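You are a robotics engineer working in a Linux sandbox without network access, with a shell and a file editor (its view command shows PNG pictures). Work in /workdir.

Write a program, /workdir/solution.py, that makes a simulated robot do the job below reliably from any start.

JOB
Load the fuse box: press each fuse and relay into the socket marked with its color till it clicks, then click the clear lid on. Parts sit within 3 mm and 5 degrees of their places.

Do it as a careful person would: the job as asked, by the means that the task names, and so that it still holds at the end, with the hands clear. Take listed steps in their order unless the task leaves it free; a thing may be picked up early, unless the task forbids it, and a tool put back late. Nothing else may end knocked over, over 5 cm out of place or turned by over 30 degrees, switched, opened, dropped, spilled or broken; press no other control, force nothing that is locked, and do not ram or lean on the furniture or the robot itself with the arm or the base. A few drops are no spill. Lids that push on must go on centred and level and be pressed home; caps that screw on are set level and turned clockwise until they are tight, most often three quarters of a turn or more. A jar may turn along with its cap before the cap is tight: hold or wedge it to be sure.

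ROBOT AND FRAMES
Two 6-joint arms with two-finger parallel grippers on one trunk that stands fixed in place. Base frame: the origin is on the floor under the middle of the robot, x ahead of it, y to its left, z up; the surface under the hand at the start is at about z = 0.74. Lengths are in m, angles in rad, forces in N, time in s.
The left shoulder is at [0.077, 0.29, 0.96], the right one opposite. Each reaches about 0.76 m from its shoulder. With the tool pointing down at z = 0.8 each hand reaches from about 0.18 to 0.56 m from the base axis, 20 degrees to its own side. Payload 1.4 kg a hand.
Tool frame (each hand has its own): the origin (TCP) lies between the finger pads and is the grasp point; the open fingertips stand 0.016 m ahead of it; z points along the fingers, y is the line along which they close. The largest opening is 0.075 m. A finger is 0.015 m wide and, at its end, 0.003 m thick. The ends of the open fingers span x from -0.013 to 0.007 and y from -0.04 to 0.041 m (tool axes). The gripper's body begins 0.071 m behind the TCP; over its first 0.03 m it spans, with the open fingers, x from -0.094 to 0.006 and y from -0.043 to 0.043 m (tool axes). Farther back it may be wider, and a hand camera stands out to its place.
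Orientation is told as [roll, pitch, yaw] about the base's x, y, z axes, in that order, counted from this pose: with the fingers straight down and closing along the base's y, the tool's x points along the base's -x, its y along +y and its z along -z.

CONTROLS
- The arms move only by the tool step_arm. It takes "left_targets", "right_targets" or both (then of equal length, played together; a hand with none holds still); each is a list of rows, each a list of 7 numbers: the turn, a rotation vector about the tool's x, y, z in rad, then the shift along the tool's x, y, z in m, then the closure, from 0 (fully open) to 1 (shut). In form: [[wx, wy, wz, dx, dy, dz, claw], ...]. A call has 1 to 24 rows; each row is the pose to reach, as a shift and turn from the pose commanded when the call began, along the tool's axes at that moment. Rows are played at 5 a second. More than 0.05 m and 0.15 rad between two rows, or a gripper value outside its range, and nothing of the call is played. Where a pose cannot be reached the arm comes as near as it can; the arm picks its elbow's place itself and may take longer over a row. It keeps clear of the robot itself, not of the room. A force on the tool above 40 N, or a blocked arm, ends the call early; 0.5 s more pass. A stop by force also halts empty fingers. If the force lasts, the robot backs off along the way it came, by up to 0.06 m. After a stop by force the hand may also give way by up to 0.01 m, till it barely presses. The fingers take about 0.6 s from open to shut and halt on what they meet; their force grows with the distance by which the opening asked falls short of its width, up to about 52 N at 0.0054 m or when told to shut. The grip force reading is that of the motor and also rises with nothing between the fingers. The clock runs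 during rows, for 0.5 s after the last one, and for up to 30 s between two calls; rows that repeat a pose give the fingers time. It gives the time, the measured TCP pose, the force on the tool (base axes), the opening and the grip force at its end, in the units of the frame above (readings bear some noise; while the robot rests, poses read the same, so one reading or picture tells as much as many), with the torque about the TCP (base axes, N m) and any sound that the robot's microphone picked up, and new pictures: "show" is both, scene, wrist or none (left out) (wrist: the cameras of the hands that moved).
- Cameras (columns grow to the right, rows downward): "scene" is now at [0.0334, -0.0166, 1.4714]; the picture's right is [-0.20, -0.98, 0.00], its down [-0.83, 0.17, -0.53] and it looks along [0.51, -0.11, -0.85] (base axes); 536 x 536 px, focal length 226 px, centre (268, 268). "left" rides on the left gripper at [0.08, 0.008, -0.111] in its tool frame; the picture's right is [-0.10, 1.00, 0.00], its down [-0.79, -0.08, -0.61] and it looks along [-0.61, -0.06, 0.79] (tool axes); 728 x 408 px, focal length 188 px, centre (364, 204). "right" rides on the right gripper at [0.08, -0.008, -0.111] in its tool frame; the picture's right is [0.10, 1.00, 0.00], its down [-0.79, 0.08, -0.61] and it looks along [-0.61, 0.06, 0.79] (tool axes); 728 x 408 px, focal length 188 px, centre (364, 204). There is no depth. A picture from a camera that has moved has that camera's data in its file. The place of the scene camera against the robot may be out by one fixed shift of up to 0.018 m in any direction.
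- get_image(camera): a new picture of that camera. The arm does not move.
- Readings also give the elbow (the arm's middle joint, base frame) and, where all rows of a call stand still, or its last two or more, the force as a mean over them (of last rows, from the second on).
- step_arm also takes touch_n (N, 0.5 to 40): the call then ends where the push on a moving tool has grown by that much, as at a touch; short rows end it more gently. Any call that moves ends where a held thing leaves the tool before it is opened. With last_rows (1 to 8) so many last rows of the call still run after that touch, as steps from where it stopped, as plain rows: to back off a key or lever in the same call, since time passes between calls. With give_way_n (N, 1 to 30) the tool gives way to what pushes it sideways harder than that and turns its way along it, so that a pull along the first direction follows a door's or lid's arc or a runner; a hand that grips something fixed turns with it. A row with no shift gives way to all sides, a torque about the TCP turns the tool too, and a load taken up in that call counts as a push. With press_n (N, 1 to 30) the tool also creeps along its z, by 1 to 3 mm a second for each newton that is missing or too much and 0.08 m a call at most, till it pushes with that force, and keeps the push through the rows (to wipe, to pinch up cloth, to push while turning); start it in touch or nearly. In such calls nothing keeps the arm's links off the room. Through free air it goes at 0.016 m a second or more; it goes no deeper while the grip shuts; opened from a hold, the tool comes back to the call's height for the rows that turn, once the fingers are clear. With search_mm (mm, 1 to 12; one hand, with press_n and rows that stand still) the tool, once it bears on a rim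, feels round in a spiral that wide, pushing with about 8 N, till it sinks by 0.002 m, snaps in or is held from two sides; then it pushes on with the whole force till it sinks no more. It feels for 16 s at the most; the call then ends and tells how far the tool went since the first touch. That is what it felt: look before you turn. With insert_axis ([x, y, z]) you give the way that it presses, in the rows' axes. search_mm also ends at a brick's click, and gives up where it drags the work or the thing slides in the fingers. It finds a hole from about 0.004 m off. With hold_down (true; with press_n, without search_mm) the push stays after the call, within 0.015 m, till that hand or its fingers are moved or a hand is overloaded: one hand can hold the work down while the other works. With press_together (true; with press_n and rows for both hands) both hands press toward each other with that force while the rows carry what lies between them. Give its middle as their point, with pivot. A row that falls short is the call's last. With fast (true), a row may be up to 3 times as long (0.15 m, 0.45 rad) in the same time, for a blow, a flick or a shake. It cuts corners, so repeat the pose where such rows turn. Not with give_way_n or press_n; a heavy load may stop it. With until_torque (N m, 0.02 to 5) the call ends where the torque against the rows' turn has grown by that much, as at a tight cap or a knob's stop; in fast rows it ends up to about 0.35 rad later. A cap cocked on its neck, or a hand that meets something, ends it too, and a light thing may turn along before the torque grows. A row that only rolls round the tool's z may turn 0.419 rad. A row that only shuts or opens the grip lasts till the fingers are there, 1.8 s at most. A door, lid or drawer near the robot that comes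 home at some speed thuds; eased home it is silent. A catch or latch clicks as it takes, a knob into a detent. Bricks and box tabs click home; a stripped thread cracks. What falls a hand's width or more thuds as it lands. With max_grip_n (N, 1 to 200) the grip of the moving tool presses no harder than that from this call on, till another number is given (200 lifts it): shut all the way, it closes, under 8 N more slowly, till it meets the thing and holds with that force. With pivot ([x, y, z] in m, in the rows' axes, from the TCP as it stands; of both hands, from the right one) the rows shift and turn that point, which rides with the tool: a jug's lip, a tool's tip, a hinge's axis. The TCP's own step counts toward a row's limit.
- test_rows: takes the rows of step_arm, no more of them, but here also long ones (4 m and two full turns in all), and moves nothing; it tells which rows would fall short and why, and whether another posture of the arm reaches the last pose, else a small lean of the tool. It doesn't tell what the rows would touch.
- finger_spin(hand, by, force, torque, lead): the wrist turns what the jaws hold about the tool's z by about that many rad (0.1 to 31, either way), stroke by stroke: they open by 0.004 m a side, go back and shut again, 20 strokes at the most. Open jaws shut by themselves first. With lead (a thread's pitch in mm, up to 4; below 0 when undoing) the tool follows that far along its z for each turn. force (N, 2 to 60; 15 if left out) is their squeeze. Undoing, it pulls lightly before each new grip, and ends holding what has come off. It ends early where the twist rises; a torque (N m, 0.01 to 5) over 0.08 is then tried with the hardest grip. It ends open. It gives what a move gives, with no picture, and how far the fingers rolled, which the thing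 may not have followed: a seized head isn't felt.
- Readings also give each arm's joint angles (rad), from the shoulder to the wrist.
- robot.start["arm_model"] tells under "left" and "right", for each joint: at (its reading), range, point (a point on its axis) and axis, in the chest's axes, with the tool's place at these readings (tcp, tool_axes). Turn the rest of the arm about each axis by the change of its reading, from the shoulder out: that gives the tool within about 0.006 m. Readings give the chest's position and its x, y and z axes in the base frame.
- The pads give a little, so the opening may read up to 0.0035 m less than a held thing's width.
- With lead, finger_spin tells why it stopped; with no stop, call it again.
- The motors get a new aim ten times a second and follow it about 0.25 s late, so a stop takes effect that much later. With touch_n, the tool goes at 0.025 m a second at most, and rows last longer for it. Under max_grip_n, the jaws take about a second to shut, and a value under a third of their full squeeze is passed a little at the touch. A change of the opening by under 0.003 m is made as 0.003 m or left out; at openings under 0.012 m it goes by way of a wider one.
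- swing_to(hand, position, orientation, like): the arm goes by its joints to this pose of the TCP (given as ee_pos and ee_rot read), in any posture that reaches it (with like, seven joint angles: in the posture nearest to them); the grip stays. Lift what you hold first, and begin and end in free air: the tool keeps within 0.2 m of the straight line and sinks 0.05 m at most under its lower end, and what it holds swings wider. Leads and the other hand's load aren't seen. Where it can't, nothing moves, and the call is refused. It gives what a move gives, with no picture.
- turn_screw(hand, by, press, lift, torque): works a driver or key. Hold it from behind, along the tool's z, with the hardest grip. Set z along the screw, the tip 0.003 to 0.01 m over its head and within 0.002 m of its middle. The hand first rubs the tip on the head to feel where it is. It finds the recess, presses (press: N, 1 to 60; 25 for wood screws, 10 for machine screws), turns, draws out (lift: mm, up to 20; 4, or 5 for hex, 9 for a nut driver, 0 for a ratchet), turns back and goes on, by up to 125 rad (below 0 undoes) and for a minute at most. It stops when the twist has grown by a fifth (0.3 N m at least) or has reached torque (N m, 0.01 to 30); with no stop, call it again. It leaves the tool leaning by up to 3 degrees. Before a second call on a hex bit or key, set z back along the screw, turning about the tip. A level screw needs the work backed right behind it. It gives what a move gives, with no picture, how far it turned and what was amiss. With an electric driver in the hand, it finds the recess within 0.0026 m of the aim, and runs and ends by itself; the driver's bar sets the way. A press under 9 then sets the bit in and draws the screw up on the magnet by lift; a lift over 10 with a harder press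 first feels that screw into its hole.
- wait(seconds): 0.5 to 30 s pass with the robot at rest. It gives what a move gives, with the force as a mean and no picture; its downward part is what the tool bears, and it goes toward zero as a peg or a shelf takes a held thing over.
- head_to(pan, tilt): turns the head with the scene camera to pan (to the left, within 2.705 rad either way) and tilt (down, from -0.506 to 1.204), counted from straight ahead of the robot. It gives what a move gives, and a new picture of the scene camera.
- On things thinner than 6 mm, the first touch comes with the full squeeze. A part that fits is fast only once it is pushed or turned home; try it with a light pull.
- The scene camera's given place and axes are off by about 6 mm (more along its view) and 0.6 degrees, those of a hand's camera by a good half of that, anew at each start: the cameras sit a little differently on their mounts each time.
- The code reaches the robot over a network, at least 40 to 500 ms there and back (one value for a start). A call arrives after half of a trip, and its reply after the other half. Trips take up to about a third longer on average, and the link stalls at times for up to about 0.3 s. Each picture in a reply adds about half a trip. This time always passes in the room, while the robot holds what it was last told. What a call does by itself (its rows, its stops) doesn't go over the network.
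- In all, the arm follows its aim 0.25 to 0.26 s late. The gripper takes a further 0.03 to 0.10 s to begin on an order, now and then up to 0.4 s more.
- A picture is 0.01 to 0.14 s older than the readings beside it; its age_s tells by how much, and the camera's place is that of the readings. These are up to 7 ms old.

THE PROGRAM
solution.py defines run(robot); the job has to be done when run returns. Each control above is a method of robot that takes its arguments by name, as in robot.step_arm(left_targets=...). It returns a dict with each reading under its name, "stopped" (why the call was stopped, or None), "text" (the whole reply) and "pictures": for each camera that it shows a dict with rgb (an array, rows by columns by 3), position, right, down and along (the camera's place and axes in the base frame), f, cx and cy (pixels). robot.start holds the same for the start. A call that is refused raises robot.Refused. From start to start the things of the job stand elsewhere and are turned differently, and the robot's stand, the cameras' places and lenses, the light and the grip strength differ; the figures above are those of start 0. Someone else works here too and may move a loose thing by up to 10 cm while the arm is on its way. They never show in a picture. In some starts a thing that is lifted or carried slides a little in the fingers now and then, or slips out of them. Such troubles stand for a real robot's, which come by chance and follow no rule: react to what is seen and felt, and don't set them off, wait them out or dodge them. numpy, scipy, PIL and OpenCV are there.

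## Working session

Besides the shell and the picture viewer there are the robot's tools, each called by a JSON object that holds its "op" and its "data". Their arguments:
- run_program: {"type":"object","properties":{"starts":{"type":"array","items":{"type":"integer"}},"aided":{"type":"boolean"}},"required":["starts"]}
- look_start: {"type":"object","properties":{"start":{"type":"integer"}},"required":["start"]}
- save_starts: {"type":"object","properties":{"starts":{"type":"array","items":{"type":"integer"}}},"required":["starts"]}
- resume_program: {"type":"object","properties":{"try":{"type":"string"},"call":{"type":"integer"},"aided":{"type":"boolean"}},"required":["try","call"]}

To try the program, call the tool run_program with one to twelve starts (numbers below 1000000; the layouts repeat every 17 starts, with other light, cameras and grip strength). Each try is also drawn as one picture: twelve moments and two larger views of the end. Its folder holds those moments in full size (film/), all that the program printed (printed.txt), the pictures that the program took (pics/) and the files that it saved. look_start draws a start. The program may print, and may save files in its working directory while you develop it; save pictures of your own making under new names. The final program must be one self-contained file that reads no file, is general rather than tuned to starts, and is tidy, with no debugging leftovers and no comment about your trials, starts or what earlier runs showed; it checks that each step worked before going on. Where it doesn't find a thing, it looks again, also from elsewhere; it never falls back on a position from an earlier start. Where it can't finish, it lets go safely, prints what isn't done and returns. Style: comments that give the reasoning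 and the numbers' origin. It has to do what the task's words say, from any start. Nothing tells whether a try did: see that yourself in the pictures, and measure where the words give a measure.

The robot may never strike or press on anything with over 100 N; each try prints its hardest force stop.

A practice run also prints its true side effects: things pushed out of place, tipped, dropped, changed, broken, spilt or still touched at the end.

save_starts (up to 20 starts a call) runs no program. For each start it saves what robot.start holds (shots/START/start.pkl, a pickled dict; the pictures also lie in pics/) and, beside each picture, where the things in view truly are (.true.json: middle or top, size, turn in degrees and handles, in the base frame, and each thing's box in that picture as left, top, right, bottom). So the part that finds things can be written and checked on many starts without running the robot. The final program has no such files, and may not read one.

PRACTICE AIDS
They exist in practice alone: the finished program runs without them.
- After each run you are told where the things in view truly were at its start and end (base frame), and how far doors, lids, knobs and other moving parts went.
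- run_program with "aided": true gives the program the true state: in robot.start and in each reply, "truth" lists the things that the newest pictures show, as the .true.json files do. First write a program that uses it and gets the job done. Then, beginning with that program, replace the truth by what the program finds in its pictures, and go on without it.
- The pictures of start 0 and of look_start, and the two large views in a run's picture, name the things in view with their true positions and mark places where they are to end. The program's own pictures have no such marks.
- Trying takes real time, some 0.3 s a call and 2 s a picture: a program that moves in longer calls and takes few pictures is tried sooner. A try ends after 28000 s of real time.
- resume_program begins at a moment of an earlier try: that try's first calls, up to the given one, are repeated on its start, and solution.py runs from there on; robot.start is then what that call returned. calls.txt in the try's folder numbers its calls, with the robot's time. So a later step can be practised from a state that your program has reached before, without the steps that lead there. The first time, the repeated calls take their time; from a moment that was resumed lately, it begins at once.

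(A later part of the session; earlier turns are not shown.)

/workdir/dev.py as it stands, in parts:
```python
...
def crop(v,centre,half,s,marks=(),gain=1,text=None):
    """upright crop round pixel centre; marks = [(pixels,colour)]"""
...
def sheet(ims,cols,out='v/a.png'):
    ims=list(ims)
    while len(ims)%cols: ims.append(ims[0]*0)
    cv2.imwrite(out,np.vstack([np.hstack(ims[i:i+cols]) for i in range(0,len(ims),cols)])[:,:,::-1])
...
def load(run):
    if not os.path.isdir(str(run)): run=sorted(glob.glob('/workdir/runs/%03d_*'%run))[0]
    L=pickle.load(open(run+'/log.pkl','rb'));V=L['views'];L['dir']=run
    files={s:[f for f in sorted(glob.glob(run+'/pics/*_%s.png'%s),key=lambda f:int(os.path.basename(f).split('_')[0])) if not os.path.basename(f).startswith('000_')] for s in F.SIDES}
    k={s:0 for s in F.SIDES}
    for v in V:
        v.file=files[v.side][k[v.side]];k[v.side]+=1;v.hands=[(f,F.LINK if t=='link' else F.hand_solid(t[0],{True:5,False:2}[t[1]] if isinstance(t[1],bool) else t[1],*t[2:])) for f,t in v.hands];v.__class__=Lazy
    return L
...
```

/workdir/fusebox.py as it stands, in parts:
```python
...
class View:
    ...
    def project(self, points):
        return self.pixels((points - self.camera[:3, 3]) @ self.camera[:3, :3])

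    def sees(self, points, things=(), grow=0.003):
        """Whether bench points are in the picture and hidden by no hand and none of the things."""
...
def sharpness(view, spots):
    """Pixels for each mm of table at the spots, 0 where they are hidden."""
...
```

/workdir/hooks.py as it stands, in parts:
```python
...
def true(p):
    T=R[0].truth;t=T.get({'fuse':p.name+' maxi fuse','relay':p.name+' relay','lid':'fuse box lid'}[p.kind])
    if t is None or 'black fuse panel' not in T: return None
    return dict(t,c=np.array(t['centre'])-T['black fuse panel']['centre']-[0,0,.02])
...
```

{"op": "run_program", "data": {"starts": [85,87,88,89,93,95,96,97,98,99,100,101], "aided": true}}

```text
start 85: the program ran to its end; ended at 1502 s after 757 calls; force stops 0; side effects: none; picture: runs/032_start85/film.png
truly, at the start (base frame, m): yellow maxi fuse middle [0.632, 0.178, 0.744], turned -154.0 degrees; green maxi fuse middle [0.441, 0.18, 0.744], turned 172.0 degrees; orange maxi fuse middle [0.651, -0.052, 0.759], turned 92.0 degrees; red maxi fuse middle [0.402, -0.043, 0.759], turned -167.0 degrees; blue maxi fuse middle [0.38, -0.193, 0.751], turned -164.0 degrees; brown maxi fuse middle [0.515, 0.058, 0.774], turned -90.0 degrees; white maxi fuse middle [0.372, 0.079, 0.757], turned 154.0 degrees; purple maxi fuse middle [0.501, 0.179, 0.744], turned 3.0 degrees; horn relay middle [0.597, 0.21, 0.754], turned 96.0 degrees; fan relay middle [0.617, -0.14, 0.769], turned -25.0 degrees; pump relay middle [0.656, 0.1, 0.769], turned 68.0 degrees; fuse box lid middle [0.516, -0.486, 0.786], turned 109.0 degrees; black fuse panel middle [0.505, -0.18, 0.775], turned -90.0 degrees; fuse box parts board middle [0.545, -0.18, 0.754], turned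 -90.0 degrees
truly, at the end (base frame, m): yellow maxi fuse middle [0.487, -0.085, 0.8], turned 90.0 degrees; green maxi fuse middle [0.488, -0.112, 0.8], turned 90.0 degrees; orange maxi fuse middle [0.487, -0.139, 0.8], turned 90.0 degrees; red maxi fuse middle [0.487, -0.166, 0.8], turned 90.0 degrees; blue maxi fuse middle [0.487, -0.193, 0.8], turned -90.0 degrees; brown maxi fuse middle [0.487, -0.22, 0.8], turned -90.0 degrees; white maxi fuse middle [0.488, -0.247, 0.8], turned -90.0 degrees; purple maxi fuse middle [0.487, -0.274, 0.8], turned 90.0 degrees; horn relay middle [0.536, -0.11, 0.803], turned 90.0 degrees; fan relay middle [0.537, -0.18, 0.803], turned -90.0 degrees; pump relay middle [0.536, -0.25, 0.803], turned -90.0 degrees; fuse box lid middle [0.506, -0.18, 0.816], turned -90.0 degrees; black fuse panel middle [0.506, -0.18, 0.775], turned -90.0 degrees; fuse box parts board middle [0.545, -0.18, 0.754], turned -90.0 degrees
the fan relay is not where it was
All fuses and relays are in, and the lid is on.

start 87: the program ran to its end; ended at 1611 s after 698 calls; force stops 0; side effects: none; picture: runs/032_start87/film.png
truly, at the start (base frame, m): yellow maxi fuse middle [0.515, 0.195, 0.774], turned -90.0 degrees; green maxi fuse middle [0.341, 0.139, 0.744], turned -11.0 degrees; orange maxi fuse middle [0.658, -0.079, 0.759], turned -97.0 degrees; red maxi fuse middle [0.365, 0.129, 0.749], turned 179.0 degrees; blue maxi fuse middle [0.394, -0.059, 0.759], turned -168.0 degrees; brown maxi fuse middle [0.515, 0.158, 0.774], turned -90.0 degrees; white maxi fuse middle [0.38, 0.035, 0.752], turned 159.0 degrees; purple maxi fuse middle [0.521, 0.284, 0.744], turned 140.0 degrees; horn relay middle [0.69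, 0.226, 0.769], turned -7.0 degrees; fan relay middle [0.602, 0.041, 0.769], turned 23.0 degrees; pump relay middle [0.676, 0.168, 0.769], turned -54.0 degrees; fuse box lid middle [0.519, -0.433, 0.785], turned -114.0 degrees; black fuse panel middle [0.505, -0.08, 0.775], turned -90.0 degrees; fuse box parts board middle [0.545, -0.08, 0.754], turned -90.0 degrees
truly, at the end (base frame, m): yellow maxi fuse middle [0.488, 0.015, 0.8], turned -90.0 degrees; green maxi fuse middle [0.487, -0.012, 0.8], turned 90.0 degrees; orange maxi fuse middle [0.487, -0.039, 0.8], turned -90.0 degrees; red maxi fuse middle [0.487, -0.066, 0.8], turned -90.0 degrees; blue maxi fuse middle [0.487, -0.093, 0.8], turned 90.0 degrees; brown maxi fuse middle [0.487, -0.12, 0.8], turned -90.0 degrees; white maxi fuse middle [0.487, -0.147, 0.8], turned -90.0 degrees; purple maxi fuse middle [0.487, -0.174, 0.8], turned 90.0 degrees; horn relay middle [0.537, -0.01, 0.803], turned 90.0 degrees; fan relay middle [0.537, -0.08, 0.803], turned -90.0 degrees; pump relay middle [0.537, -0.15, 0.803], turned -90.0 degrees; fuse box lid middle [0.506, -0.08, 0.816], turned -90.0 degrees; black fuse panel middle [0.506, -0.08, 0.775], turned -90.0 degrees
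All fuses and relays are in, and the lid is on.

start 88: the program ran to its end; ended at 1453 s after 721 calls; force stops 0; side effects: none; picture: runs/032_start88/film.png
truly, at the start (base frame, m): yellow maxi fuse middle [0.558, 0.23, 0.744], turned 72.0 degrees; green maxi fuse middle [0.365, -0.044, 0.744], turned 22.0 degrees; orange maxi fuse middle [0.622, -0.088, 0.759], turned -136.0 degrees; red maxi fuse middle [0.365, 0.061, 0.744], turned 65.0 degrees; blue maxi fuse middle [0.407, -0.097, 0.759], turned -173.0 degrees; brown maxi fuse middle [0.515, 0.108, 0.774], turned -90.0 degrees; white maxi fuse middle [0.376, 0.127, 0.744], turned 31.0 degrees; purple maxi fuse middle [0.515, 0.182, 0.774], turned -90.0 degrees; horn relay middle [0.597, 0.126, 0.776], turned -90.0 degrees; fan relay middle [0.659, 0.034, 0.769], turned 94.0 degrees; pump relay middle [0.653, 0.192, 0.769], turned 93.0 degrees; fuse box lid middle [0.502, -0.439, 0.786], turned -26.0 degrees; black fuse panel middle [0.505, -0.13, 0.775], turned -90.0 degrees; fuse box parts board middle [0.545, -0.13, 0.754], turned -90.0 degrees
truly, at the end (base frame, m): yellow maxi fuse middle [0.487, -0.035, 0.801], turned -90.0 degrees; green maxi fuse middle [0.488, -0.062, 0.801], turned 90.0 degrees; orange maxi fuse middle [0.487, -0.089, 0.8], turned 90.0 degrees; red maxi fuse middle [0.487, -0.116, 0.8], turned 90.0 degrees; blue maxi fuse middle [0.487, -0.143, 0.8], turned -90.0 degrees; brown maxi fuse middle [0.487, -0.17, 0.8], turned -90.0 degrees; white maxi fuse middle [0.487, -0.197, 0.8], turned -90.0 degrees; purple maxi fuse middle [0.488, -0.224, 0.8], turned -90.0 degrees; horn relay middle [0.537, -0.06, 0.803], turned -90.0 degrees; fan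 relay middle [0.536, -0.13, 0.803], turned -90.0 degrees; pump relay middle [0.536, -0.2, 0.803], turned -90.0 degrees; fuse box lid middle [0.506, -0.13, 0.816], turned 90.0 degrees; black fuse panel middle [0.506, -0.13, 0.775], turned -90.0 degrees; fuse box parts board middle [0.545, -0.13, 0.754], turned -90.0 degrees
All fuses and relays are in, and the lid is on.

start 89: the program ran to its end; ended at 1660 s after 796 calls; force stops 0; side effects: none; picture: runs/032_start89/film.png
truly, at the start (base frame, m): yellow maxi fuse middle [0.515, 0.095, 0.774], turned -90.0 degrees; green maxi fuse middle [0.405, -0.067, 0.759], turned -151.0 degrees; orange maxi fuse middle [0.627, -0.228, 0.759], turned 64.0 degrees; red maxi fuse middle [0.405, -0.131, 0.759], turned 145.0 degrees; blue maxi fuse middle [0.399, 0.008, 0.759], turned -168.0 degrees; brown maxi fuse middle [0.513, 0.177, 0.744], turned -15.0 degrees; white maxi fuse middle [0.361, 0.065, 0.744], turned -112.0 degrees; purple maxi fuse middle [0.515, 0.132, 0.774], turned -90.0 degrees; horn relay middle [0.753, 0.122, 0.758], turned -5.0 degrees; fan relay middle [0.67, 0.044, 0.769], turned 2.0 degrees; pump relay middle [0.65, 0.085, 0.769], turned -8.0 degrees; fuse box lid middle [0.524, -0.476, 0.786], turned 54.0 degrees; black fuse panel middle [0.505, -0.18, 0.775], turned -90.0 degrees; fuse box parts board middle [0.545, -0.18, 0.754], turned -90.0 degrees
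truly, at the end (base frame, m): yellow maxi fuse middle [0.488, -0.085, 0.8], turned -90.0 degrees; green maxi fuse middle [0.488, -0.112, 0.8], turned 90.0 degrees; orange maxi fuse middle [0.488, -0.139, 0.8], turned -90.0 degrees; red maxi fuse middle [0.488, -0.166, 0.8], turned 90.0 degrees; blue maxi fuse middle [0.488, -0.193, 0.8], turned -90.0 degrees; brown maxi fuse middle [0.488, -0.22, 0.8], turned 90.0 degrees; white maxi fuse middle [0.487, -0.247, 0.8], turned 90.0 degrees; purple maxi fuse middle [0.487, -0.274, 0.8], turned -90.0 degrees; horn relay middle [0.536, -0.11, 0.803], turned -90.0 degrees; fan relay middle [0.536, -0.18, 0.803], turned 90.0 degrees; pump relay middle [0.536, -0.25, 0.802], turned -90.0 degrees; fuse box lid middle [0.505, -0.18, 0.816], turned 90.0 degrees; black fuse panel middle [0.505, -0.18, 0.775], turned -90.0 degrees; fuse box parts board middle [0.545, -0.18, 0.754], turned -90.0 degrees
the pump relay cannot be handed over as it is held
the brown fuse slipped out of the left hand
the left fingers did not shut on the horn relay
All fuses and relays are in, and the lid is on.

start 93: the program ran to its end; ended at 2539 s after 1290 calls; force stops 0; side effects: none; picture: runs/032_start93/film.png
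truly, at the start (base frame, m): yellow maxi fuse middle [0.662, 0.109, 0.759], turned 104.0 degrees; green maxi fuse middle [0.368, -0.04, 0.744], turned 119.0 degrees; orange maxi fuse middle [0.65, -0.094, 0.759], turned -98.0 degrees; red maxi fuse middle [0.445, 0.132, 0.774], turned -90.0 degrees; blue maxi fuse middle [0.404, -0.04, 0.759], turned -163.0 degrees; brown maxi fuse middle [0.674, 0.069, 0.759], turned -116.0 degrees; white maxi fuse middle [0.417, 0.177, 0.744], turned -15.0 degrees; purple maxi fuse middle [0.488, 0.184, 0.744], turned 59.0 degrees; horn relay middle [0.545, 0.203, 0.754], turned 104.0 degrees; fan relay middle [0.655, -0.283, 0.769], turned 119.0 degrees; pump relay middle [0.58, 0.207, 0.758], turned -163.0 degrees; fuse box lid middle [0.485, -0.51, 0.78], turned 155.0 degrees; black fuse panel middle [0.505, -0.18, 0.775], turned -90.0 degrees; fuse box parts board middle [0.545, -0.18, 0.754], turned -90.0 degrees; mailer leaflet middle [0.617, 0.71, 0.913], turned -90.0 degrees
truly, at the end (base frame, m): yellow maxi fuse middle [0.487, -0.086, 0.8], turned 90.0 degrees; green maxi fuse middle [0.488, -0.113, 0.8], turned 90.0 degrees; orange maxi fuse middle [0.488, -0.14, 0.8], turned 90.0 degrees; red maxi fuse middle [0.488, -0.167, 0.8], turned -90.0 degrees; blue maxi fuse middle [0.488, -0.194, 0.8], turned 90.0 degrees; brown maxi fuse middle [0.487, -0.221, 0.8], turned 90.0 degrees; white maxi fuse middle [0.488, -0.248, 0.8], turned 90.0 degrees; purple maxi fuse middle [0.488, -0.275, 0.8], turned 90.0 degrees; horn relay middle [0.537, -0.11, 0.803], turned 90.0 degrees; fan relay middle [0.224, 0.08, 0.754], turned -135.0 degrees; pump relay middle [0.536, -0.25, 0.803], turned -90.0 degrees; fuse box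 lid middle [0.485, -0.511, 0.78], turned 155.0 degrees; black fuse panel middle [0.506, -0.18, 0.775], turned -90.0 degrees; fuse box parts board middle [0.545, -0.18, 0.754], turned -90.0 degrees
the brown fuse is not where it was
the fan relay is nowhere to be seen
the fan relay is nowhere to be seen
the fan relay is nowhere to be seen
the fan relay is nowhere to be seen
the horn relay does not click home
the horn relay is nowhere to be seen
the horn relay is nowhere to be seen
the horn relay is nowhere to be seen
the fan relay is nowhere to be seen
the fan relay is nowhere to be seen
the fan relay is nowhere to be seen
the fan relay is nowhere to be seen
the horn relay is nowhere to be seen
the horn relay is nowhere to be seen
the horn relay is nowhere to be seen
the horn relay is nowhere to be seen
the fan relay is nowhere to be seen
the fan relay is nowhere to be seen
the fan relay is nowhere to be seen
the fan relay is nowhere to be seen
the horn relay is nowhere to be seen
the horn relay is nowhere to be seen
the horn relay is nowhere to be seen
the horn relay is nowhere to be seen
Not clicked in: horn relay, fan relay, clear lid

start 95: the program ran to its end; ended at 1458 s after 706 calls; force stops 0; side effects: none; picture: runs/032_start95/film.png
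truly, at the start (base frame, m): yellow maxi fuse middle [0.545, 0.23, 0.744], turned -55.0 degrees; green maxi fuse middle [0.378, -0.008, 0.744], turned 81.0 degrees; orange maxi fuse middle [0.671, 0.053, 0.759], turned -178.0 degrees; red maxi fuse middle [0.366, 0.026, 0.744], turned 178.0 degrees; blue maxi fuse middle [0.367, 0.122, 0.744], turned -102.0 degrees; brown maxi fuse middle [0.648, 0.155, 0.759], turned -176.0 degrees; white maxi fuse middle [0.403, -0.048, 0.759], turned -168.0 degrees; purple maxi fuse middle [0.515, 0.182, 0.774], turned -90.0 degrees; horn relay middle [0.685, 0.158, 0.769], turned -14.0 degrees; fan relay middle [0.617, -0.062, 0.769], turned 70.0 degrees; pump relay middle [0.633, 0.249, 0.754], turned 86.0 degrees; fuse box lid middle [0.509, -0.439, 0.786], turned -90.0 degrees; black fuse panel middle [0.505, -0.13, 0.775], turned -90.0 degrees; fuse box parts board middle [0.545, -0.13, 0.754], turned -90.0 degrees
truly, at the end (base frame, m): yellow maxi fuse middle [0.487, -0.035, 0.8], turned -90.0 degrees; green maxi fuse middle [0.487, -0.062, 0.8], turned 90.0 degrees; orange maxi fuse middle [0.487, -0.089, 0.8], turned 90.0 degrees; red maxi fuse middle [0.487, -0.116, 0.8], turned 90.0 degrees; blue maxi fuse middle [0.488, -0.143, 0.8], turned -90.0 degrees; brown maxi fuse middle [0.488, -0.17, 0.8], turned 90.0 degrees; white maxi fuse middle [0.488, -0.197, 0.8], turned -90.0 degrees; purple maxi fuse middle [0.488, -0.224, 0.8], turned -90.0 degrees; horn relay middle [0.537, -0.06, 0.803], turned 90.0 degrees; fan relay middle [0.537, -0.13, 0.803], turned 90.0 degrees; pump relay middle [0.536, -0.2, 0.803], turned 90.0 degrees; fuse box lid middle [0.506, -0.13, 0.816], turned 90.0 degrees; black fuse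 panel middle [0.506, -0.13, 0.775], turned -90.0 degrees; fuse box parts board middle [0.545, -0.13, 0.754], turned -90.0 degrees
the orange fuse is not where it was
the horn relay is not where it was
All fuses and relays are in, and the lid is on.

start 96: the program ran to its end; ended at 1515 s after 752 calls; force stops 0; side effects: none; picture: runs/032_start96/film.png
truly, at the start (base frame, m): yellow maxi fuse middle [0.515, 0.145, 0.774], turned -90.0 degrees; green maxi fuse middle [0.346, 0.077, 0.744], turned 101.0 degrees; orange maxi fuse middle [0.597, -0.084, 0.761], turned 14.0 degrees; red maxi fuse middle [0.401, -0.084, 0.759], turned -157.0 degrees; blue maxi fuse middle [0.395, 0.083, 0.759], turned 170.0 degrees; brown maxi fuse middle [0.663, 0.125, 0.759], turned -91.0 degrees; white maxi fuse middle [0.379, 0.02, 0.744], turned -64.0 degrees; purple maxi fuse middle [0.533, 0.226, 0.744], turned -110.0 degrees; horn relay middle [0.597, 0.126, 0.776], turned -90.0 degrees; fan relay middle [0.649, -0.043, 0.769], turned -124.0 degrees; pump relay middle [0.667, 0.191, 0.769], turned -40.0 degrees; fuse box lid middle [0.522, -0.447, 0.786], turned -125.0 degrees; black fuse panel middle [0.505, -0.13, 0.775], turned -90.0 degrees; fuse box parts board middle [0.545, -0.13, 0.754], turned -90.0 degrees
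truly, at the end (base frame, m): yellow maxi fuse middle [0.488, -0.035, 0.8], turned -90.0 degrees; green maxi fuse middle [0.488, -0.062, 0.8], turned -90.0 degrees; orange maxi fuse middle [0.488, -0.089, 0.8], turned 90.0 degrees; red maxi fuse middle [0.488, -0.116, 0.8], turned 90.0 degrees; blue maxi fuse middle [0.488, -0.143, 0.8], turned 90.0 degrees; brown maxi fuse middle [0.488, -0.17, 0.8], turned -90.0 degrees; white maxi fuse middle [0.488, -0.197, 0.8], turned 90.0 degrees; purple maxi fuse middle [0.488, -0.224, 0.8], turned 90.0 degrees; horn relay middle [0.537, -0.06, 0.803], turned 90.0 degrees; fan relay middle [0.537, -0.13, 0.803], turned -90.0 degrees; pump relay middle [0.537, -0.2, 0.803], turned -90.0 degrees; fuse box lid middle [0.505, -0.13, 0.816], turned -90.0 degrees; black fuse panel middle [0.505, -0.13, 0.775], turned -90.0 degrees; fuse box parts board middle [0.545, -0.13, 0.754], turned -90.0 degrees
the orange fuse is not where it was
the purple fuse slipped out of the left hand
the horn relay slipped out of the left hand
All fuses and relays are in, and the lid is on.

start 97: the program ran to its end; ended at 1540 s after 712 calls; force stops 0; side effects: none; picture: runs/032_start97/film.png
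truly, at the start (base frame, m): yellow maxi fuse middle [0.515, 0.095, 0.774], turned -90.0 degrees; green maxi fuse middle [0.367, 0.049, 0.744], turned -38.0 degrees; orange maxi fuse middle [0.602, -0.199, 0.759], turned 86.0 degrees; red maxi fuse middle [0.369, -0.054, 0.744], turned 104.0 degrees; blue maxi fuse middle [0.375, -0.107, 0.744], turned -96.0 degrees; brown maxi fuse middle [0.526, 0.188, 0.744], turned 151.0 degrees; white maxi fuse middle [0.448, 0.178, 0.744], turned -85.0 degrees; purple maxi fuse middle [0.515, 0.132, 0.774], turned -90.0 degrees; horn relay middle [0.729, 0.136, 0.754], turned 26.0 degrees; fan relay middle [0.64, -0.226, 0.769], turned 169.0 degrees; pump relay middle [0.597, 0.132, 0.776], turned -90.0 degrees; fuse box lid middle [0.515, -0.526, 0.784], turned -19.0 degrees; black fuse panel middle [0.505, -0.18, 0.775], turned -90.0 degrees; fuse box parts board middle [0.545, -0.18, 0.754], turned -90.0 degrees; mailer leaflet middle [0.617, 0.71, 0.913], turned -90.0 degrees
truly, at the end (base frame, m): yellow maxi fuse middle [0.488, -0.085, 0.8], turned -90.0 degrees; green maxi fuse middle [0.487, -0.112, 0.8], turned 90.0 degrees; orange maxi fuse middle [0.487, -0.139, 0.8], turned 90.0 degrees; red maxi fuse middle [0.487, -0.166, 0.8], turned 90.0 degrees; blue maxi fuse middle [0.488, -0.193, 0.8], turned 90.0 degrees; brown maxi fuse middle [0.488, -0.22, 0.8], turned 90.0 degrees; white maxi fuse middle [0.487, -0.247, 0.8], turned 90.0 degrees; purple maxi fuse middle [0.487, -0.274, 0.8], turned -90.0 degrees; horn relay middle [0.537, -0.11, 0.803], turned -90.0 degrees; fan relay middle [0.536, -0.18, 0.803], turned 90.0 degrees; pump relay middle [0.537, -0.25, 0.803], turned -90.0 degrees; fuse box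 lid middle [0.506, -0.18, 0.816], turned 90.0 degrees; black fuse panel middle [0.506, -0.18, 0.775], turned -90.0 degrees; fuse box parts board middle [0.545, -0.18, 0.754], turned -90.0 degrees
All fuses and relays are in, and the lid is on.

start 98: the program ran to its end; ended at 1536 s after 736 calls; force stops 0; side effects: none; picture: runs/032_start98/film.png
truly, at the start (base frame, m): yellow maxi fuse middle [0.515, 0.095, 0.774], turned -90.0 degrees; green maxi fuse middle [0.383, 0.095, 0.751], turned 171.0 degrees; orange maxi fuse middle [0.564, -0.019, 0.759], turned 6.0 degrees; red maxi fuse middle [0.444, 0.178, 0.744], turned -53.0 degrees; blue maxi fuse middle [0.376, -0.101, 0.744], turned 15.0 degrees; brown maxi fuse middle [0.538, 0.175, 0.744], turned 99.0 degrees; white maxi fuse middle [0.385, -0.058, 0.751], turned -178.0 degrees; purple maxi fuse middle [0.515, 0.132, 0.774], turned -90.0 degrees; horn relay middle [0.655, 0.094, 0.769], turned 168.0 degrees; fan relay middle [0.65, -0.04, 0.769], turned 177.0 degrees; pump relay middle [0.618, 0.186, 0.754], turned -176.0 degrees; fuse box lid middle [0.523, -0.492, 0.786], turned -2.0 degrees; black fuse panel middle [0.505, -0.18, 0.775], turned -90.0 degrees; fuse box parts board middle [0.545, -0.18, 0.754], turned -90.0 degrees
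truly, at the end (base frame, m): yellow maxi fuse middle [0.487, -0.085, 0.8], turned -90.0 degrees; green maxi fuse middle [0.487, -0.112, 0.8], turned -90.0 degrees; orange maxi fuse middle [0.487, -0.139, 0.8], turned 90.0 degrees; red maxi fuse middle [0.487, -0.166, 0.8], turned 90.0 degrees; blue maxi fuse middle [0.487, -0.193, 0.8], turned 90.0 degrees; brown maxi fuse middle [0.487, -0.22, 0.8], turned 90.0 degrees; white maxi fuse middle [0.487, -0.247, 0.8], turned 90.0 degrees; purple maxi fuse middle [0.487, -0.274, 0.8], turned 90.0 degrees; horn relay middle [0.537, -0.11, 0.803], turned 90.0 degrees; fan relay middle [0.537, -0.18, 0.803], turned 90.0 degrees; pump relay middle [0.536, -0.25, 0.803], turned 90.0 degrees; fuse box lid middle [0.505, -0.18, 0.816], turned 90.0 degrees; black fuse panel middle [0.505, -0.18, 0.775], turned -90.0 degrees; fuse box parts board middle [0.545, -0.18, 0.754], turned -90.0 degrees
the fan relay is not where it was
All fuses and relays are in, and the lid is on.

start 99: the program ran to its end; ended at 1709 s after 820 calls; force stops 0; side effects: none; picture: runs/032_start99/film.png
truly, at the start (base frame, m): yellow maxi fuse middle [0.554, 0.276, 0.751], turned 117.0 degrees; green maxi fuse middle [0.397, 0.172, 0.759], turned 176.0 degrees; orange maxi fuse middle [0.673, -0.077, 0.759], turned 114.0 degrees; red maxi fuse middle [0.403, 0.259, 0.759], turned 124.0 degrees; blue maxi fuse middle [0.469, 0.269, 0.752], turned 87.0 degrees; brown maxi fuse middle [0.649, 0.272, 0.752], turned 68.0 degrees; white maxi fuse middle [0.379, -0.012, 0.744], turned -154.0 degrees; purple maxi fuse middle [0.515, 0.232, 0.774], turned -90.0 degrees; horn relay middle [0.597, 0.176, 0.776],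 turned -90.0 degrees; fan relay middle [0.613, 0.073, 0.769], turned 147.0 degrees; pump relay middle [0.67, 0.199, 0.769], turned -114.0 degrees; fuse box lid middle [0.512, -0.368, 0.786], turned 84.0 degrees; black fuse panel middle [0.505, -0.08, 0.775], turned -90.0 degrees; fuse box parts board middle [0.545, -0.08, 0.754], turned -90.0 degrees
truly, at the end (base frame, m): yellow maxi fuse middle [0.487, 0.015, 0.8], turned 90.0 degrees; green maxi fuse middle [0.487, -0.012, 0.8], turned 90.0 degrees; orange maxi fuse middle [0.487, -0.039, 0.8], turned -90.0 degrees; red maxi fuse middle [0.487, -0.066, 0.8], turned 90.0 degrees; blue maxi fuse middle [0.487, -0.094, 0.8], turned 90.0 degrees; brown maxi fuse middle [0.487, -0.12, 0.8], turned -90.0 degrees; white maxi fuse middle [0.487, -0.147, 0.8], turned 90.0 degrees; purple maxi fuse middle [0.488, -0.175, 0.8], turned 90.0 degrees; horn relay middle [0.537, -0.01, 0.803], turned -90.0 degrees; fan relay middle [0.536, -0.08, 0.803], turned 90.0 degrees; pump relay middle [0.537, -0.15, 0.803], turned 90.0 degrees; fuse box lid middle [0.505, -0.08, 0.816], turned 90.0 degrees; black fuse panel middle [0.505, -0.08, 0.775], turned -90.0 degrees
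the orange fuse slipped out of the right hand
All fuses and relays are in, and the lid is on.

start 100: the program ran to its end; ended at 1535 s after 709 calls; force stops 0; side effects: none; picture: runs/032_start100/film.png
truly, at the start (base frame, m): yellow maxi fuse middle [0.515, 0.095, 0.774], turned -90.0 degrees; green maxi fuse middle [0.403, -0.069, 0.759], turned -166.0 degrees; orange maxi fuse middle [0.61, -0.042, 0.759], turned 118.0 degrees; red maxi fuse middle [0.371, 0.056, 0.744], turned 174.0 degrees; blue maxi fuse middle [0.38, -0.117, 0.751], turned 157.0 degrees; brown maxi fuse middle [0.663, 0.103, 0.759], turned 12.0 degrees; white maxi fuse middle [0.42, 0.174, 0.752], turned 104.0 degrees; purple maxi fuse middle [0.515, 0.132, 0.774], turned -90.0 degrees; horn relay middle [0.511, 0.197, 0.754], turned 107.0 degrees; fan relay middle [0.668, -0.03, 0.769], turned 178.0 degrees; pump relay middle [0.662, 0.154, 0.769], turned 111.0 degrees; fuse box lid middle [0.571, -0.518, 0.786], turned -77.0 degrees; black fuse panel middle [0.505, -0.18, 0.775], turned -90.0 degrees; fuse box parts board middle [0.545, -0.18, 0.754], turned -90.0 degrees; mailer leaflet middle [0.617, 0.71, 0.913], turned -90.0 degrees
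truly, at the end (base frame, m): yellow maxi fuse middle [0.487, -0.085, 0.8], turned -90.0 degrees; green maxi fuse middle [0.488, -0.112, 0.8], turned 90.0 degrees; orange maxi fuse middle [0.488, -0.139, 0.8], turned 90.0 degrees; red maxi fuse middle [0.487, -0.166, 0.8], turned -90.0 degrees; blue maxi fuse middle [0.488, -0.193, 0.8], turned 90.0 degrees; brown maxi fuse middle [0.487, -0.22, 0.8], turned -90.0 degrees; white maxi fuse middle [0.488, -0.247, 0.8], turned -90.0 degrees; purple maxi fuse middle [0.488, -0.274, 0.8], turned 90.0 degrees; horn relay middle [0.537, -0.11, 0.803], turned -90.0 degrees; fan relay middle [0.536, -0.18, 0.803], turned 90.0 degrees; pump relay middle [0.537, -0.25, 0.803], turned 90.0 degrees; fuse box lid middle [0.506, -0.18, 0.816], turned 90.0 degrees; black fuse panel middle [0.506, -0.18, 0.775], turned -90.0 degrees; fuse box parts board middle [0.545, -0.18, 0.754], turned -90.0 degrees
the left fingers did not shut on the white fuse
All fuses and relays are in, and the lid is on.

start 101: the program ran to its end; ended at 1902 s after 870 calls; force stops 0; side effects: none; picture: runs/032_start101/film.png
truly, at the start (base frame, m): yellow maxi fuse middle [0.523, 0.173, 0.751], turned 110.0 degrees; green maxi fuse middle [0.394, 0.07, 0.759], turned -176.0 degrees; orange maxi fuse middle [0.623, -0.205, 0.759], turned -53.0 degrees; red maxi fuse middle [0.377, -0.115, 0.744], turned 29.0 degrees; blue maxi fuse middle [0.401, -0.258, 0.759], turned -180.0 degrees; brown maxi fuse middle [0.641, 0.18, 0.744], turned 129.0 degrees; white maxi fuse middle [0.354, 0.069, 0.744], turned 8.0 degrees; purple maxi fuse middle [0.568, 0.19, 0.744], turned -171.0 degrees; horn relay middle [0.73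, 0.091, 0.754], turned -5.0 degrees; fan relay middle [0.625, -0.251, 0.769], turned -99.0 degrees; pump relay middle [0.597, 0.132, 0.776], turned -90.0 degrees; fuse box lid middle [0.552, -0.536, 0.785], turned -68.0 degrees; black fuse panel middle [0.505, -0.18, 0.775], turned -90.0 degrees; fuse box parts board middle [0.545, -0.18, 0.754], turned -90.0 degrees; mailer leaflet middle [0.617, 0.71, 0.913], turned -90.0 degrees
truly, at the end (base frame, m): yellow maxi fuse middle [0.487, -0.085, 0.8], turned 90.0 degrees; green maxi fuse middle [0.487, -0.112, 0.8], turned -90.0 degrees; orange maxi fuse middle [0.487, -0.139, 0.8], turned -90.0 degrees; red maxi fuse middle [0.487, -0.166, 0.8], turned -90.0 degrees; blue maxi fuse middle [0.487, -0.193, 0.8], turned 90.0 degrees; brown maxi fuse middle [0.487, -0.22, 0.8], turned 90.0 degrees; white maxi fuse middle [0.487, -0.247, 0.8], turned -90.0 degrees; purple maxi fuse middle [0.487, -0.274, 0.8], turned 90.0 degrees; horn relay middle [0.536, -0.11, 0.803], turned 90.0 degrees; fan relay middle [0.536, -0.18, 0.803], turned -90.0 degrees; pump relay middle [0.536, -0.25, 0.803], turned 90.0 degrees; fuse box lid middle [0.505, -0.18, 0.816], turned 90.0 degrees; black fuse panel middle [0.505, -0.18, 0.775], turned -90.0 degrees; fuse box parts board middle [0.545, -0.18, 0.754], turned -90.0 degrees
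no clear path for the left arm
All fuses and relays are in, and the lid is on.
```

```bash
cd /workdir; grep -n -i "fan" runs/032_start93/log.txt | head -14 | cut -c1-170; echo; grep -n -B16 -A6 "horn relay does not click" runs/032_start93/log.txt | cut -c1-170
```

```text
7:[66 158] INSPECT fan relay v20-21 q0.51 at[ 151. -103.  -26.] e[1.4 0.  0. ] tilt 90.0/90
90:[367 725]  search fan relay q0.00
91:[399 781] >> the fan relay is nowhere to be seen
92:[400 787]  search fan relay q0.00
93:[427 840] >> the fan relay is nowhere to be seen
94:[428 844]  search fan relay q0.00
95:[451 886] >> the fan relay is nowhere to be seen
96:[452 890]  search fan relay q0.00
97:[479 938] >> the fan relay is nowhere to be seen
177:[832 1618]  search fan relay q0.00
178:[860 1667] >> the fan relay is nowhere to be seen
179:[861 1672]  search fan relay q0.00
180:[887 1723] >> the fan relay is nowhere to be seen
181:[888 1729]  search fan relay q0.00

137-[609 1171]   measure#43 d [-0.2 -1.6  0.3] [-0.   0.3  0.2] at[-16.  68.   5.] e[1.6 0.6 0.2] tilt 2.1/2 0.72 0.85
138-[611 1176]  SEATED green fuse at[-17.  68.   4.] e[ 0.7  0.5 -0.5] tilt 0.0/2
139-[617 1188] INSPECT horn relay v169-170 q0.67 at[ 40. 384. -41.] e[1.1 0.9 0. ] tilt 90.0/90
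140-[617 1188]  pick left w28 s8 m3.3 y[-0. -1.  0.] z[ 1.  -0.  -0.2] p[-4.  0. -9.] ()
141-[625 1201]  picked w27.0 at[ 41. 384.  -8.] e[ 1.8  1.2 -0.5] tilt 90.0/90
142-[632 1214]   measure#45 d [-3.3 -2.8  0.9] [ 0.1 -0.2 -0.1] at[-108.  254.   81.] e[ 2.3  1.2 -0.2] tilt 64.6/62 0.77 0.00
143-[632 1214]   reorient [1 0 0 0 0 1] [[227, -23], [-122, -32], [0, -220]]
144-[636 1221]    take w27.7
145-[638 1224]  passed w27.4 [ 0.  3. 17.] [-0.  -0.3 -0.9] at[-108.  254.   81.] e[2.9 0.3 0.3] tilt 64.6/62
146-[644 1238]   measure#46 d [-1.4 -0.8  1.8] [-0.8  0.2  0.3] at[29. 69. 30.] e[ 2.2  0.4 -0.5] tilt 2.5/3 0.51 0.85
147-[647 1240]   measure#47 d [ 0.1  0.1 -0.1] [-0.1  0.   0.1] at[31. 70. 22.] e[ 2.2  0.7 -0. ] tilt 0.4/1 0.54 0.81
148-[649 1245]    push 3 at[31. 70. 15.] e[ 2.1  0.2 -1.9] tilt 0.1/0 [0.7 1.8 7.5]
149-[651 1263]    FEEL at[32. 71. 10.] e[ 1.3  1.3 -0.7] tilt 0.4/0 [-6.8 -2.   0.1] True
150-[655 1268] ! None ['heard: snap']
151-[655 1268]    push 21 at[30. 69.  3.] e[-0.9 -0.7 -3.5] tilt 0.8/0 [-3.5 -0.2 17.2]
152-[658 1269]   measure#48 d [-0.1  0.4  0.3] [-2.3  0.2 -3.9] at[32. 71. 12.] e[1.4 1.2 3.6] tilt 0.1/0 0.57 0.83
153:[658 1269] >> the horn relay does not click home
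154-[675 1312]  search horn relay q0.42
155-[715 1392] >> the horn relay is nowhere to be seen
156-[716 1400]  search horn relay q0.42
157-[741 1446] >> the horn relay is nowhere to be seen
158-[742 1451]  search horn relay q0.42
159-[767 1497] >> the horn relay is nowhere to be seen
```

```bash
cd /workdir; sed -n 5,14p runs/032_start93/log.txt | cut -c1-170; sed -n 86,91p runs/032_start93/log.txt | cut -c1-170; cat t/me.py | head -30; ./py t/me.py 032_start93 47 48; cat > t/x.py <<'EOF'
from dev import *
L=load('/workdir/runs/032_start93');V=L['views']
last=None
for v in V:
    t=v.true['fan']
    if t and (last is None or np.abs(t['c']-last).max()>.002): last=t['c'];print(v.index,v.n,t['n'],t['centre'],t['tilt'])
EOF
./py t/x.py
```

```text
[57 136]  picked w34.2 at[147.  84.  -3.] e[ 0.4  2.3 -0. ] tilt 89.9/90
[61 146]  laid at[-214.  305.  -51.] e[-1.6  0.1  0.4] tilt 90.0/90
[66 158] INSPECT fan relay v20-21 q0.51 at[ 151. -103.  -26.] e[1.4 0.  0. ] tilt 90.0/90
[66 158]  pick right w37 s8 m2.7 y[-0.  0. -1.] z[-0.5  0.8  0. ] p[ 6. -4. -6.] (20,)
[74 172]  picked w36.4 at[ 146. -103.   -0.] e[ 2.3 -0.7  0.6] tilt 90.5/91
[78 182]  laid at[-223.  208.  -41.] e[2.1 2.6 0. ] tilt 90.0/90
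[85 198] INSPECT purple fuse v23-24 q1.11 at[-17. 364. -51.] e[0.4 0.4 0.4] tilt 90.0/90
[85 198]  pick left w29 s8 m2.3 y[-1.  0.  0.] z[-0.  -1.   0.2] p[ 0. 15. -6.] ()
[93 215]  picked w28.1 at[-17. 365. -16.] e[ 1.   0.5 -1. ] tilt 90.0/90
[99 223]   measure#3 d [ 0.3 -0.3 -0.2] [ 0.5 -0.3 -0.1] at[-73. 220.  91.] e[ 0.6  0.  -0.4] tilt 56.3/56 0.85 0.89
[356 708] ! None ['heard: snap']
[356 708]    push 11 at[-18. -14.   3.] e[-1.4 -0.4 -1.8] tilt 0.1/1 [-2.3 -0.1 13.5]
[359 709]   measure#29 d [-0.  -0.4 -0.1] [-0.2 -0.  -0.2] at[-17. -14.   5.] e[-0.2  0.3  0.4] tilt 0.6/2 0.60 0.87
[361 714]  SEATED blue fuse at[-17. -13.   4.] e[-0.4  0.5 -0.5] tilt 0.0/1
[367 725]  search fan relay q0.00
[399 781] >> the fan relay is nowhere to be seen
# show measure events: run dir, event numbers
from dev import *
def rect(v,c,half=.036,N=300,gamma=.7):
    eye=v.camera[:3,3];ah=F.unit(c-eye);d=F.norm(c-eye);up=F.UP if abs(ah[2])<.95 else np.array([1.,0,0]);r=F.unit(np.cross(ah,up));dn=np.cross(ah,r)
    b,a=F.grid(*[(np.arange(N)+.5-N/2)/N*2*half]*2);P=c+a[:,None]*r+b[:,None]*dn;u=(v.project(P)-.5).astype(np.float32).reshape(N,N,2)
    im=cv2.remap(v.rgb,u,None,cv2.INTER_CUBIC);im=(255*(im/255.)**gamma).astype(np.uint8)
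    def px(Q): q=(Q-eye)@np.c_[r,dn,ah];return q[:,:2]/q[:,2:]*d/half*N/2+N/2-.5
    return im,px
def ov(v,at,p,lines=True,**k):
    im,px=rect(v,F.apply(at,np.array([[0,0,-.005]]))[0],**k)
    if lines:
      for b,col in [(p.body.box,(255,255,255))]+[(q,(255,255,0)) for q in p.pins]:
        cv2.polylines(im,[cv2.convexHull((16*px(F.apply(at,b))).astype(np.int32))],True,col,1,cv2.LINE_AA,4)
    return im
if __name__=='__main__':
    P={p.name:p for p in F.all_parts()};ims=[]
    for k in sys.argv[1:]:
        if '_' in k: L=load(glob.glob('runs/%s'%k)[0]);V=L['views'];continue
        e=L['events'][int(k)];p=P[e['name']]
        for i in e['views']:
            ims+=[ov(V[i],e['tool']@e['after'],p,lines=l) for l in(False,True)];cv2.putText(ims[-2],'#%s %s'%(k,V[i].side),(2,14),0,.5,(255,255,0),1)
    sheet(ims,4)
0 5 5 [0.655, -0.283, 0.769] 90
23 83 83 [0.28, 0.025, 0.754] 90
66 273 273 [0.224, 0.08, 0.754] 90
```

View /workdir/v/a.png

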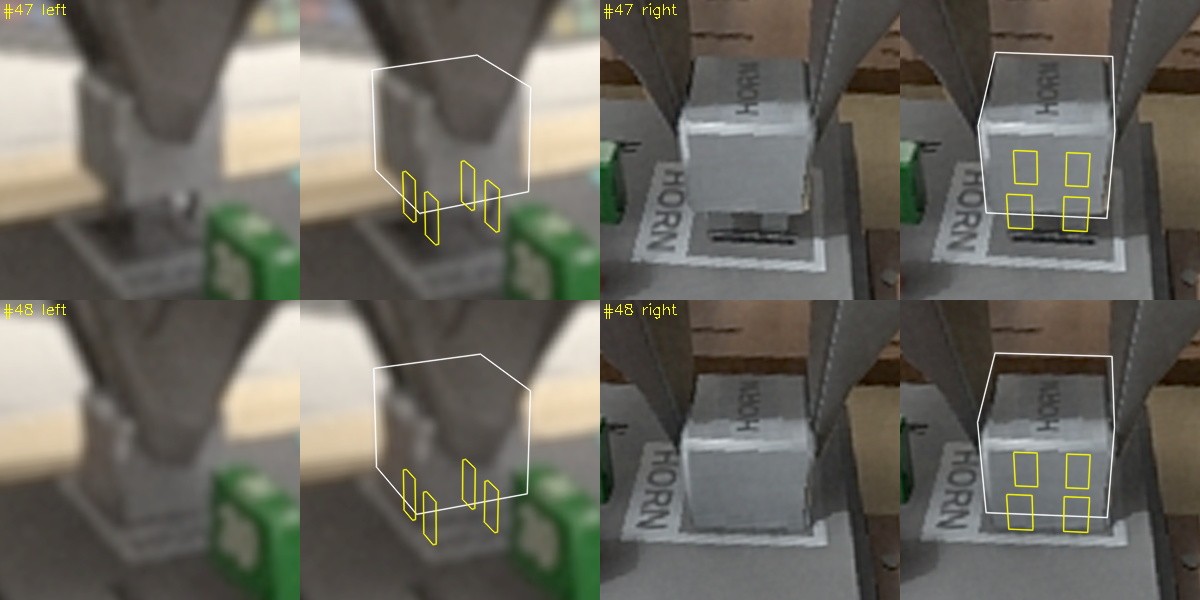

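```bash
cd /workdir; cat > t/x.py <<'EOF'
from dev import *
L=load('/workdir/runs/032_start93');V=L['views']
c=np.array([[-.281,.26,-.041]])
good=[v for v in V if v.n>273 and v.sees(c)[0]];print(len(good),[v.index for v in good][:20])
good.sort(key=lambda v:-F.sharpness(v,c)[0])
ims=[]
for v in good[:4]:
    m=[(v.project(np.c_[np.full(60,x-.505),np.linspace(-.2,.6,60),np.full(60,-.055)]),col) for x,col in((.17,(255,0,0)),(.2,(255,255,0)),(.265,(0,255,255)))]
    ims.append(crop(v,(364,204),(364,204),1,m,text=str(v.index)))
sheet(ims,2)
EOF
./py t/x.py
```

```text
94 [68, 69, 78, 80, 92, 95, 96, 105, 109, 110, 116, 119, 125, 126, 127, 128, 135, 147, 148, 149]
```

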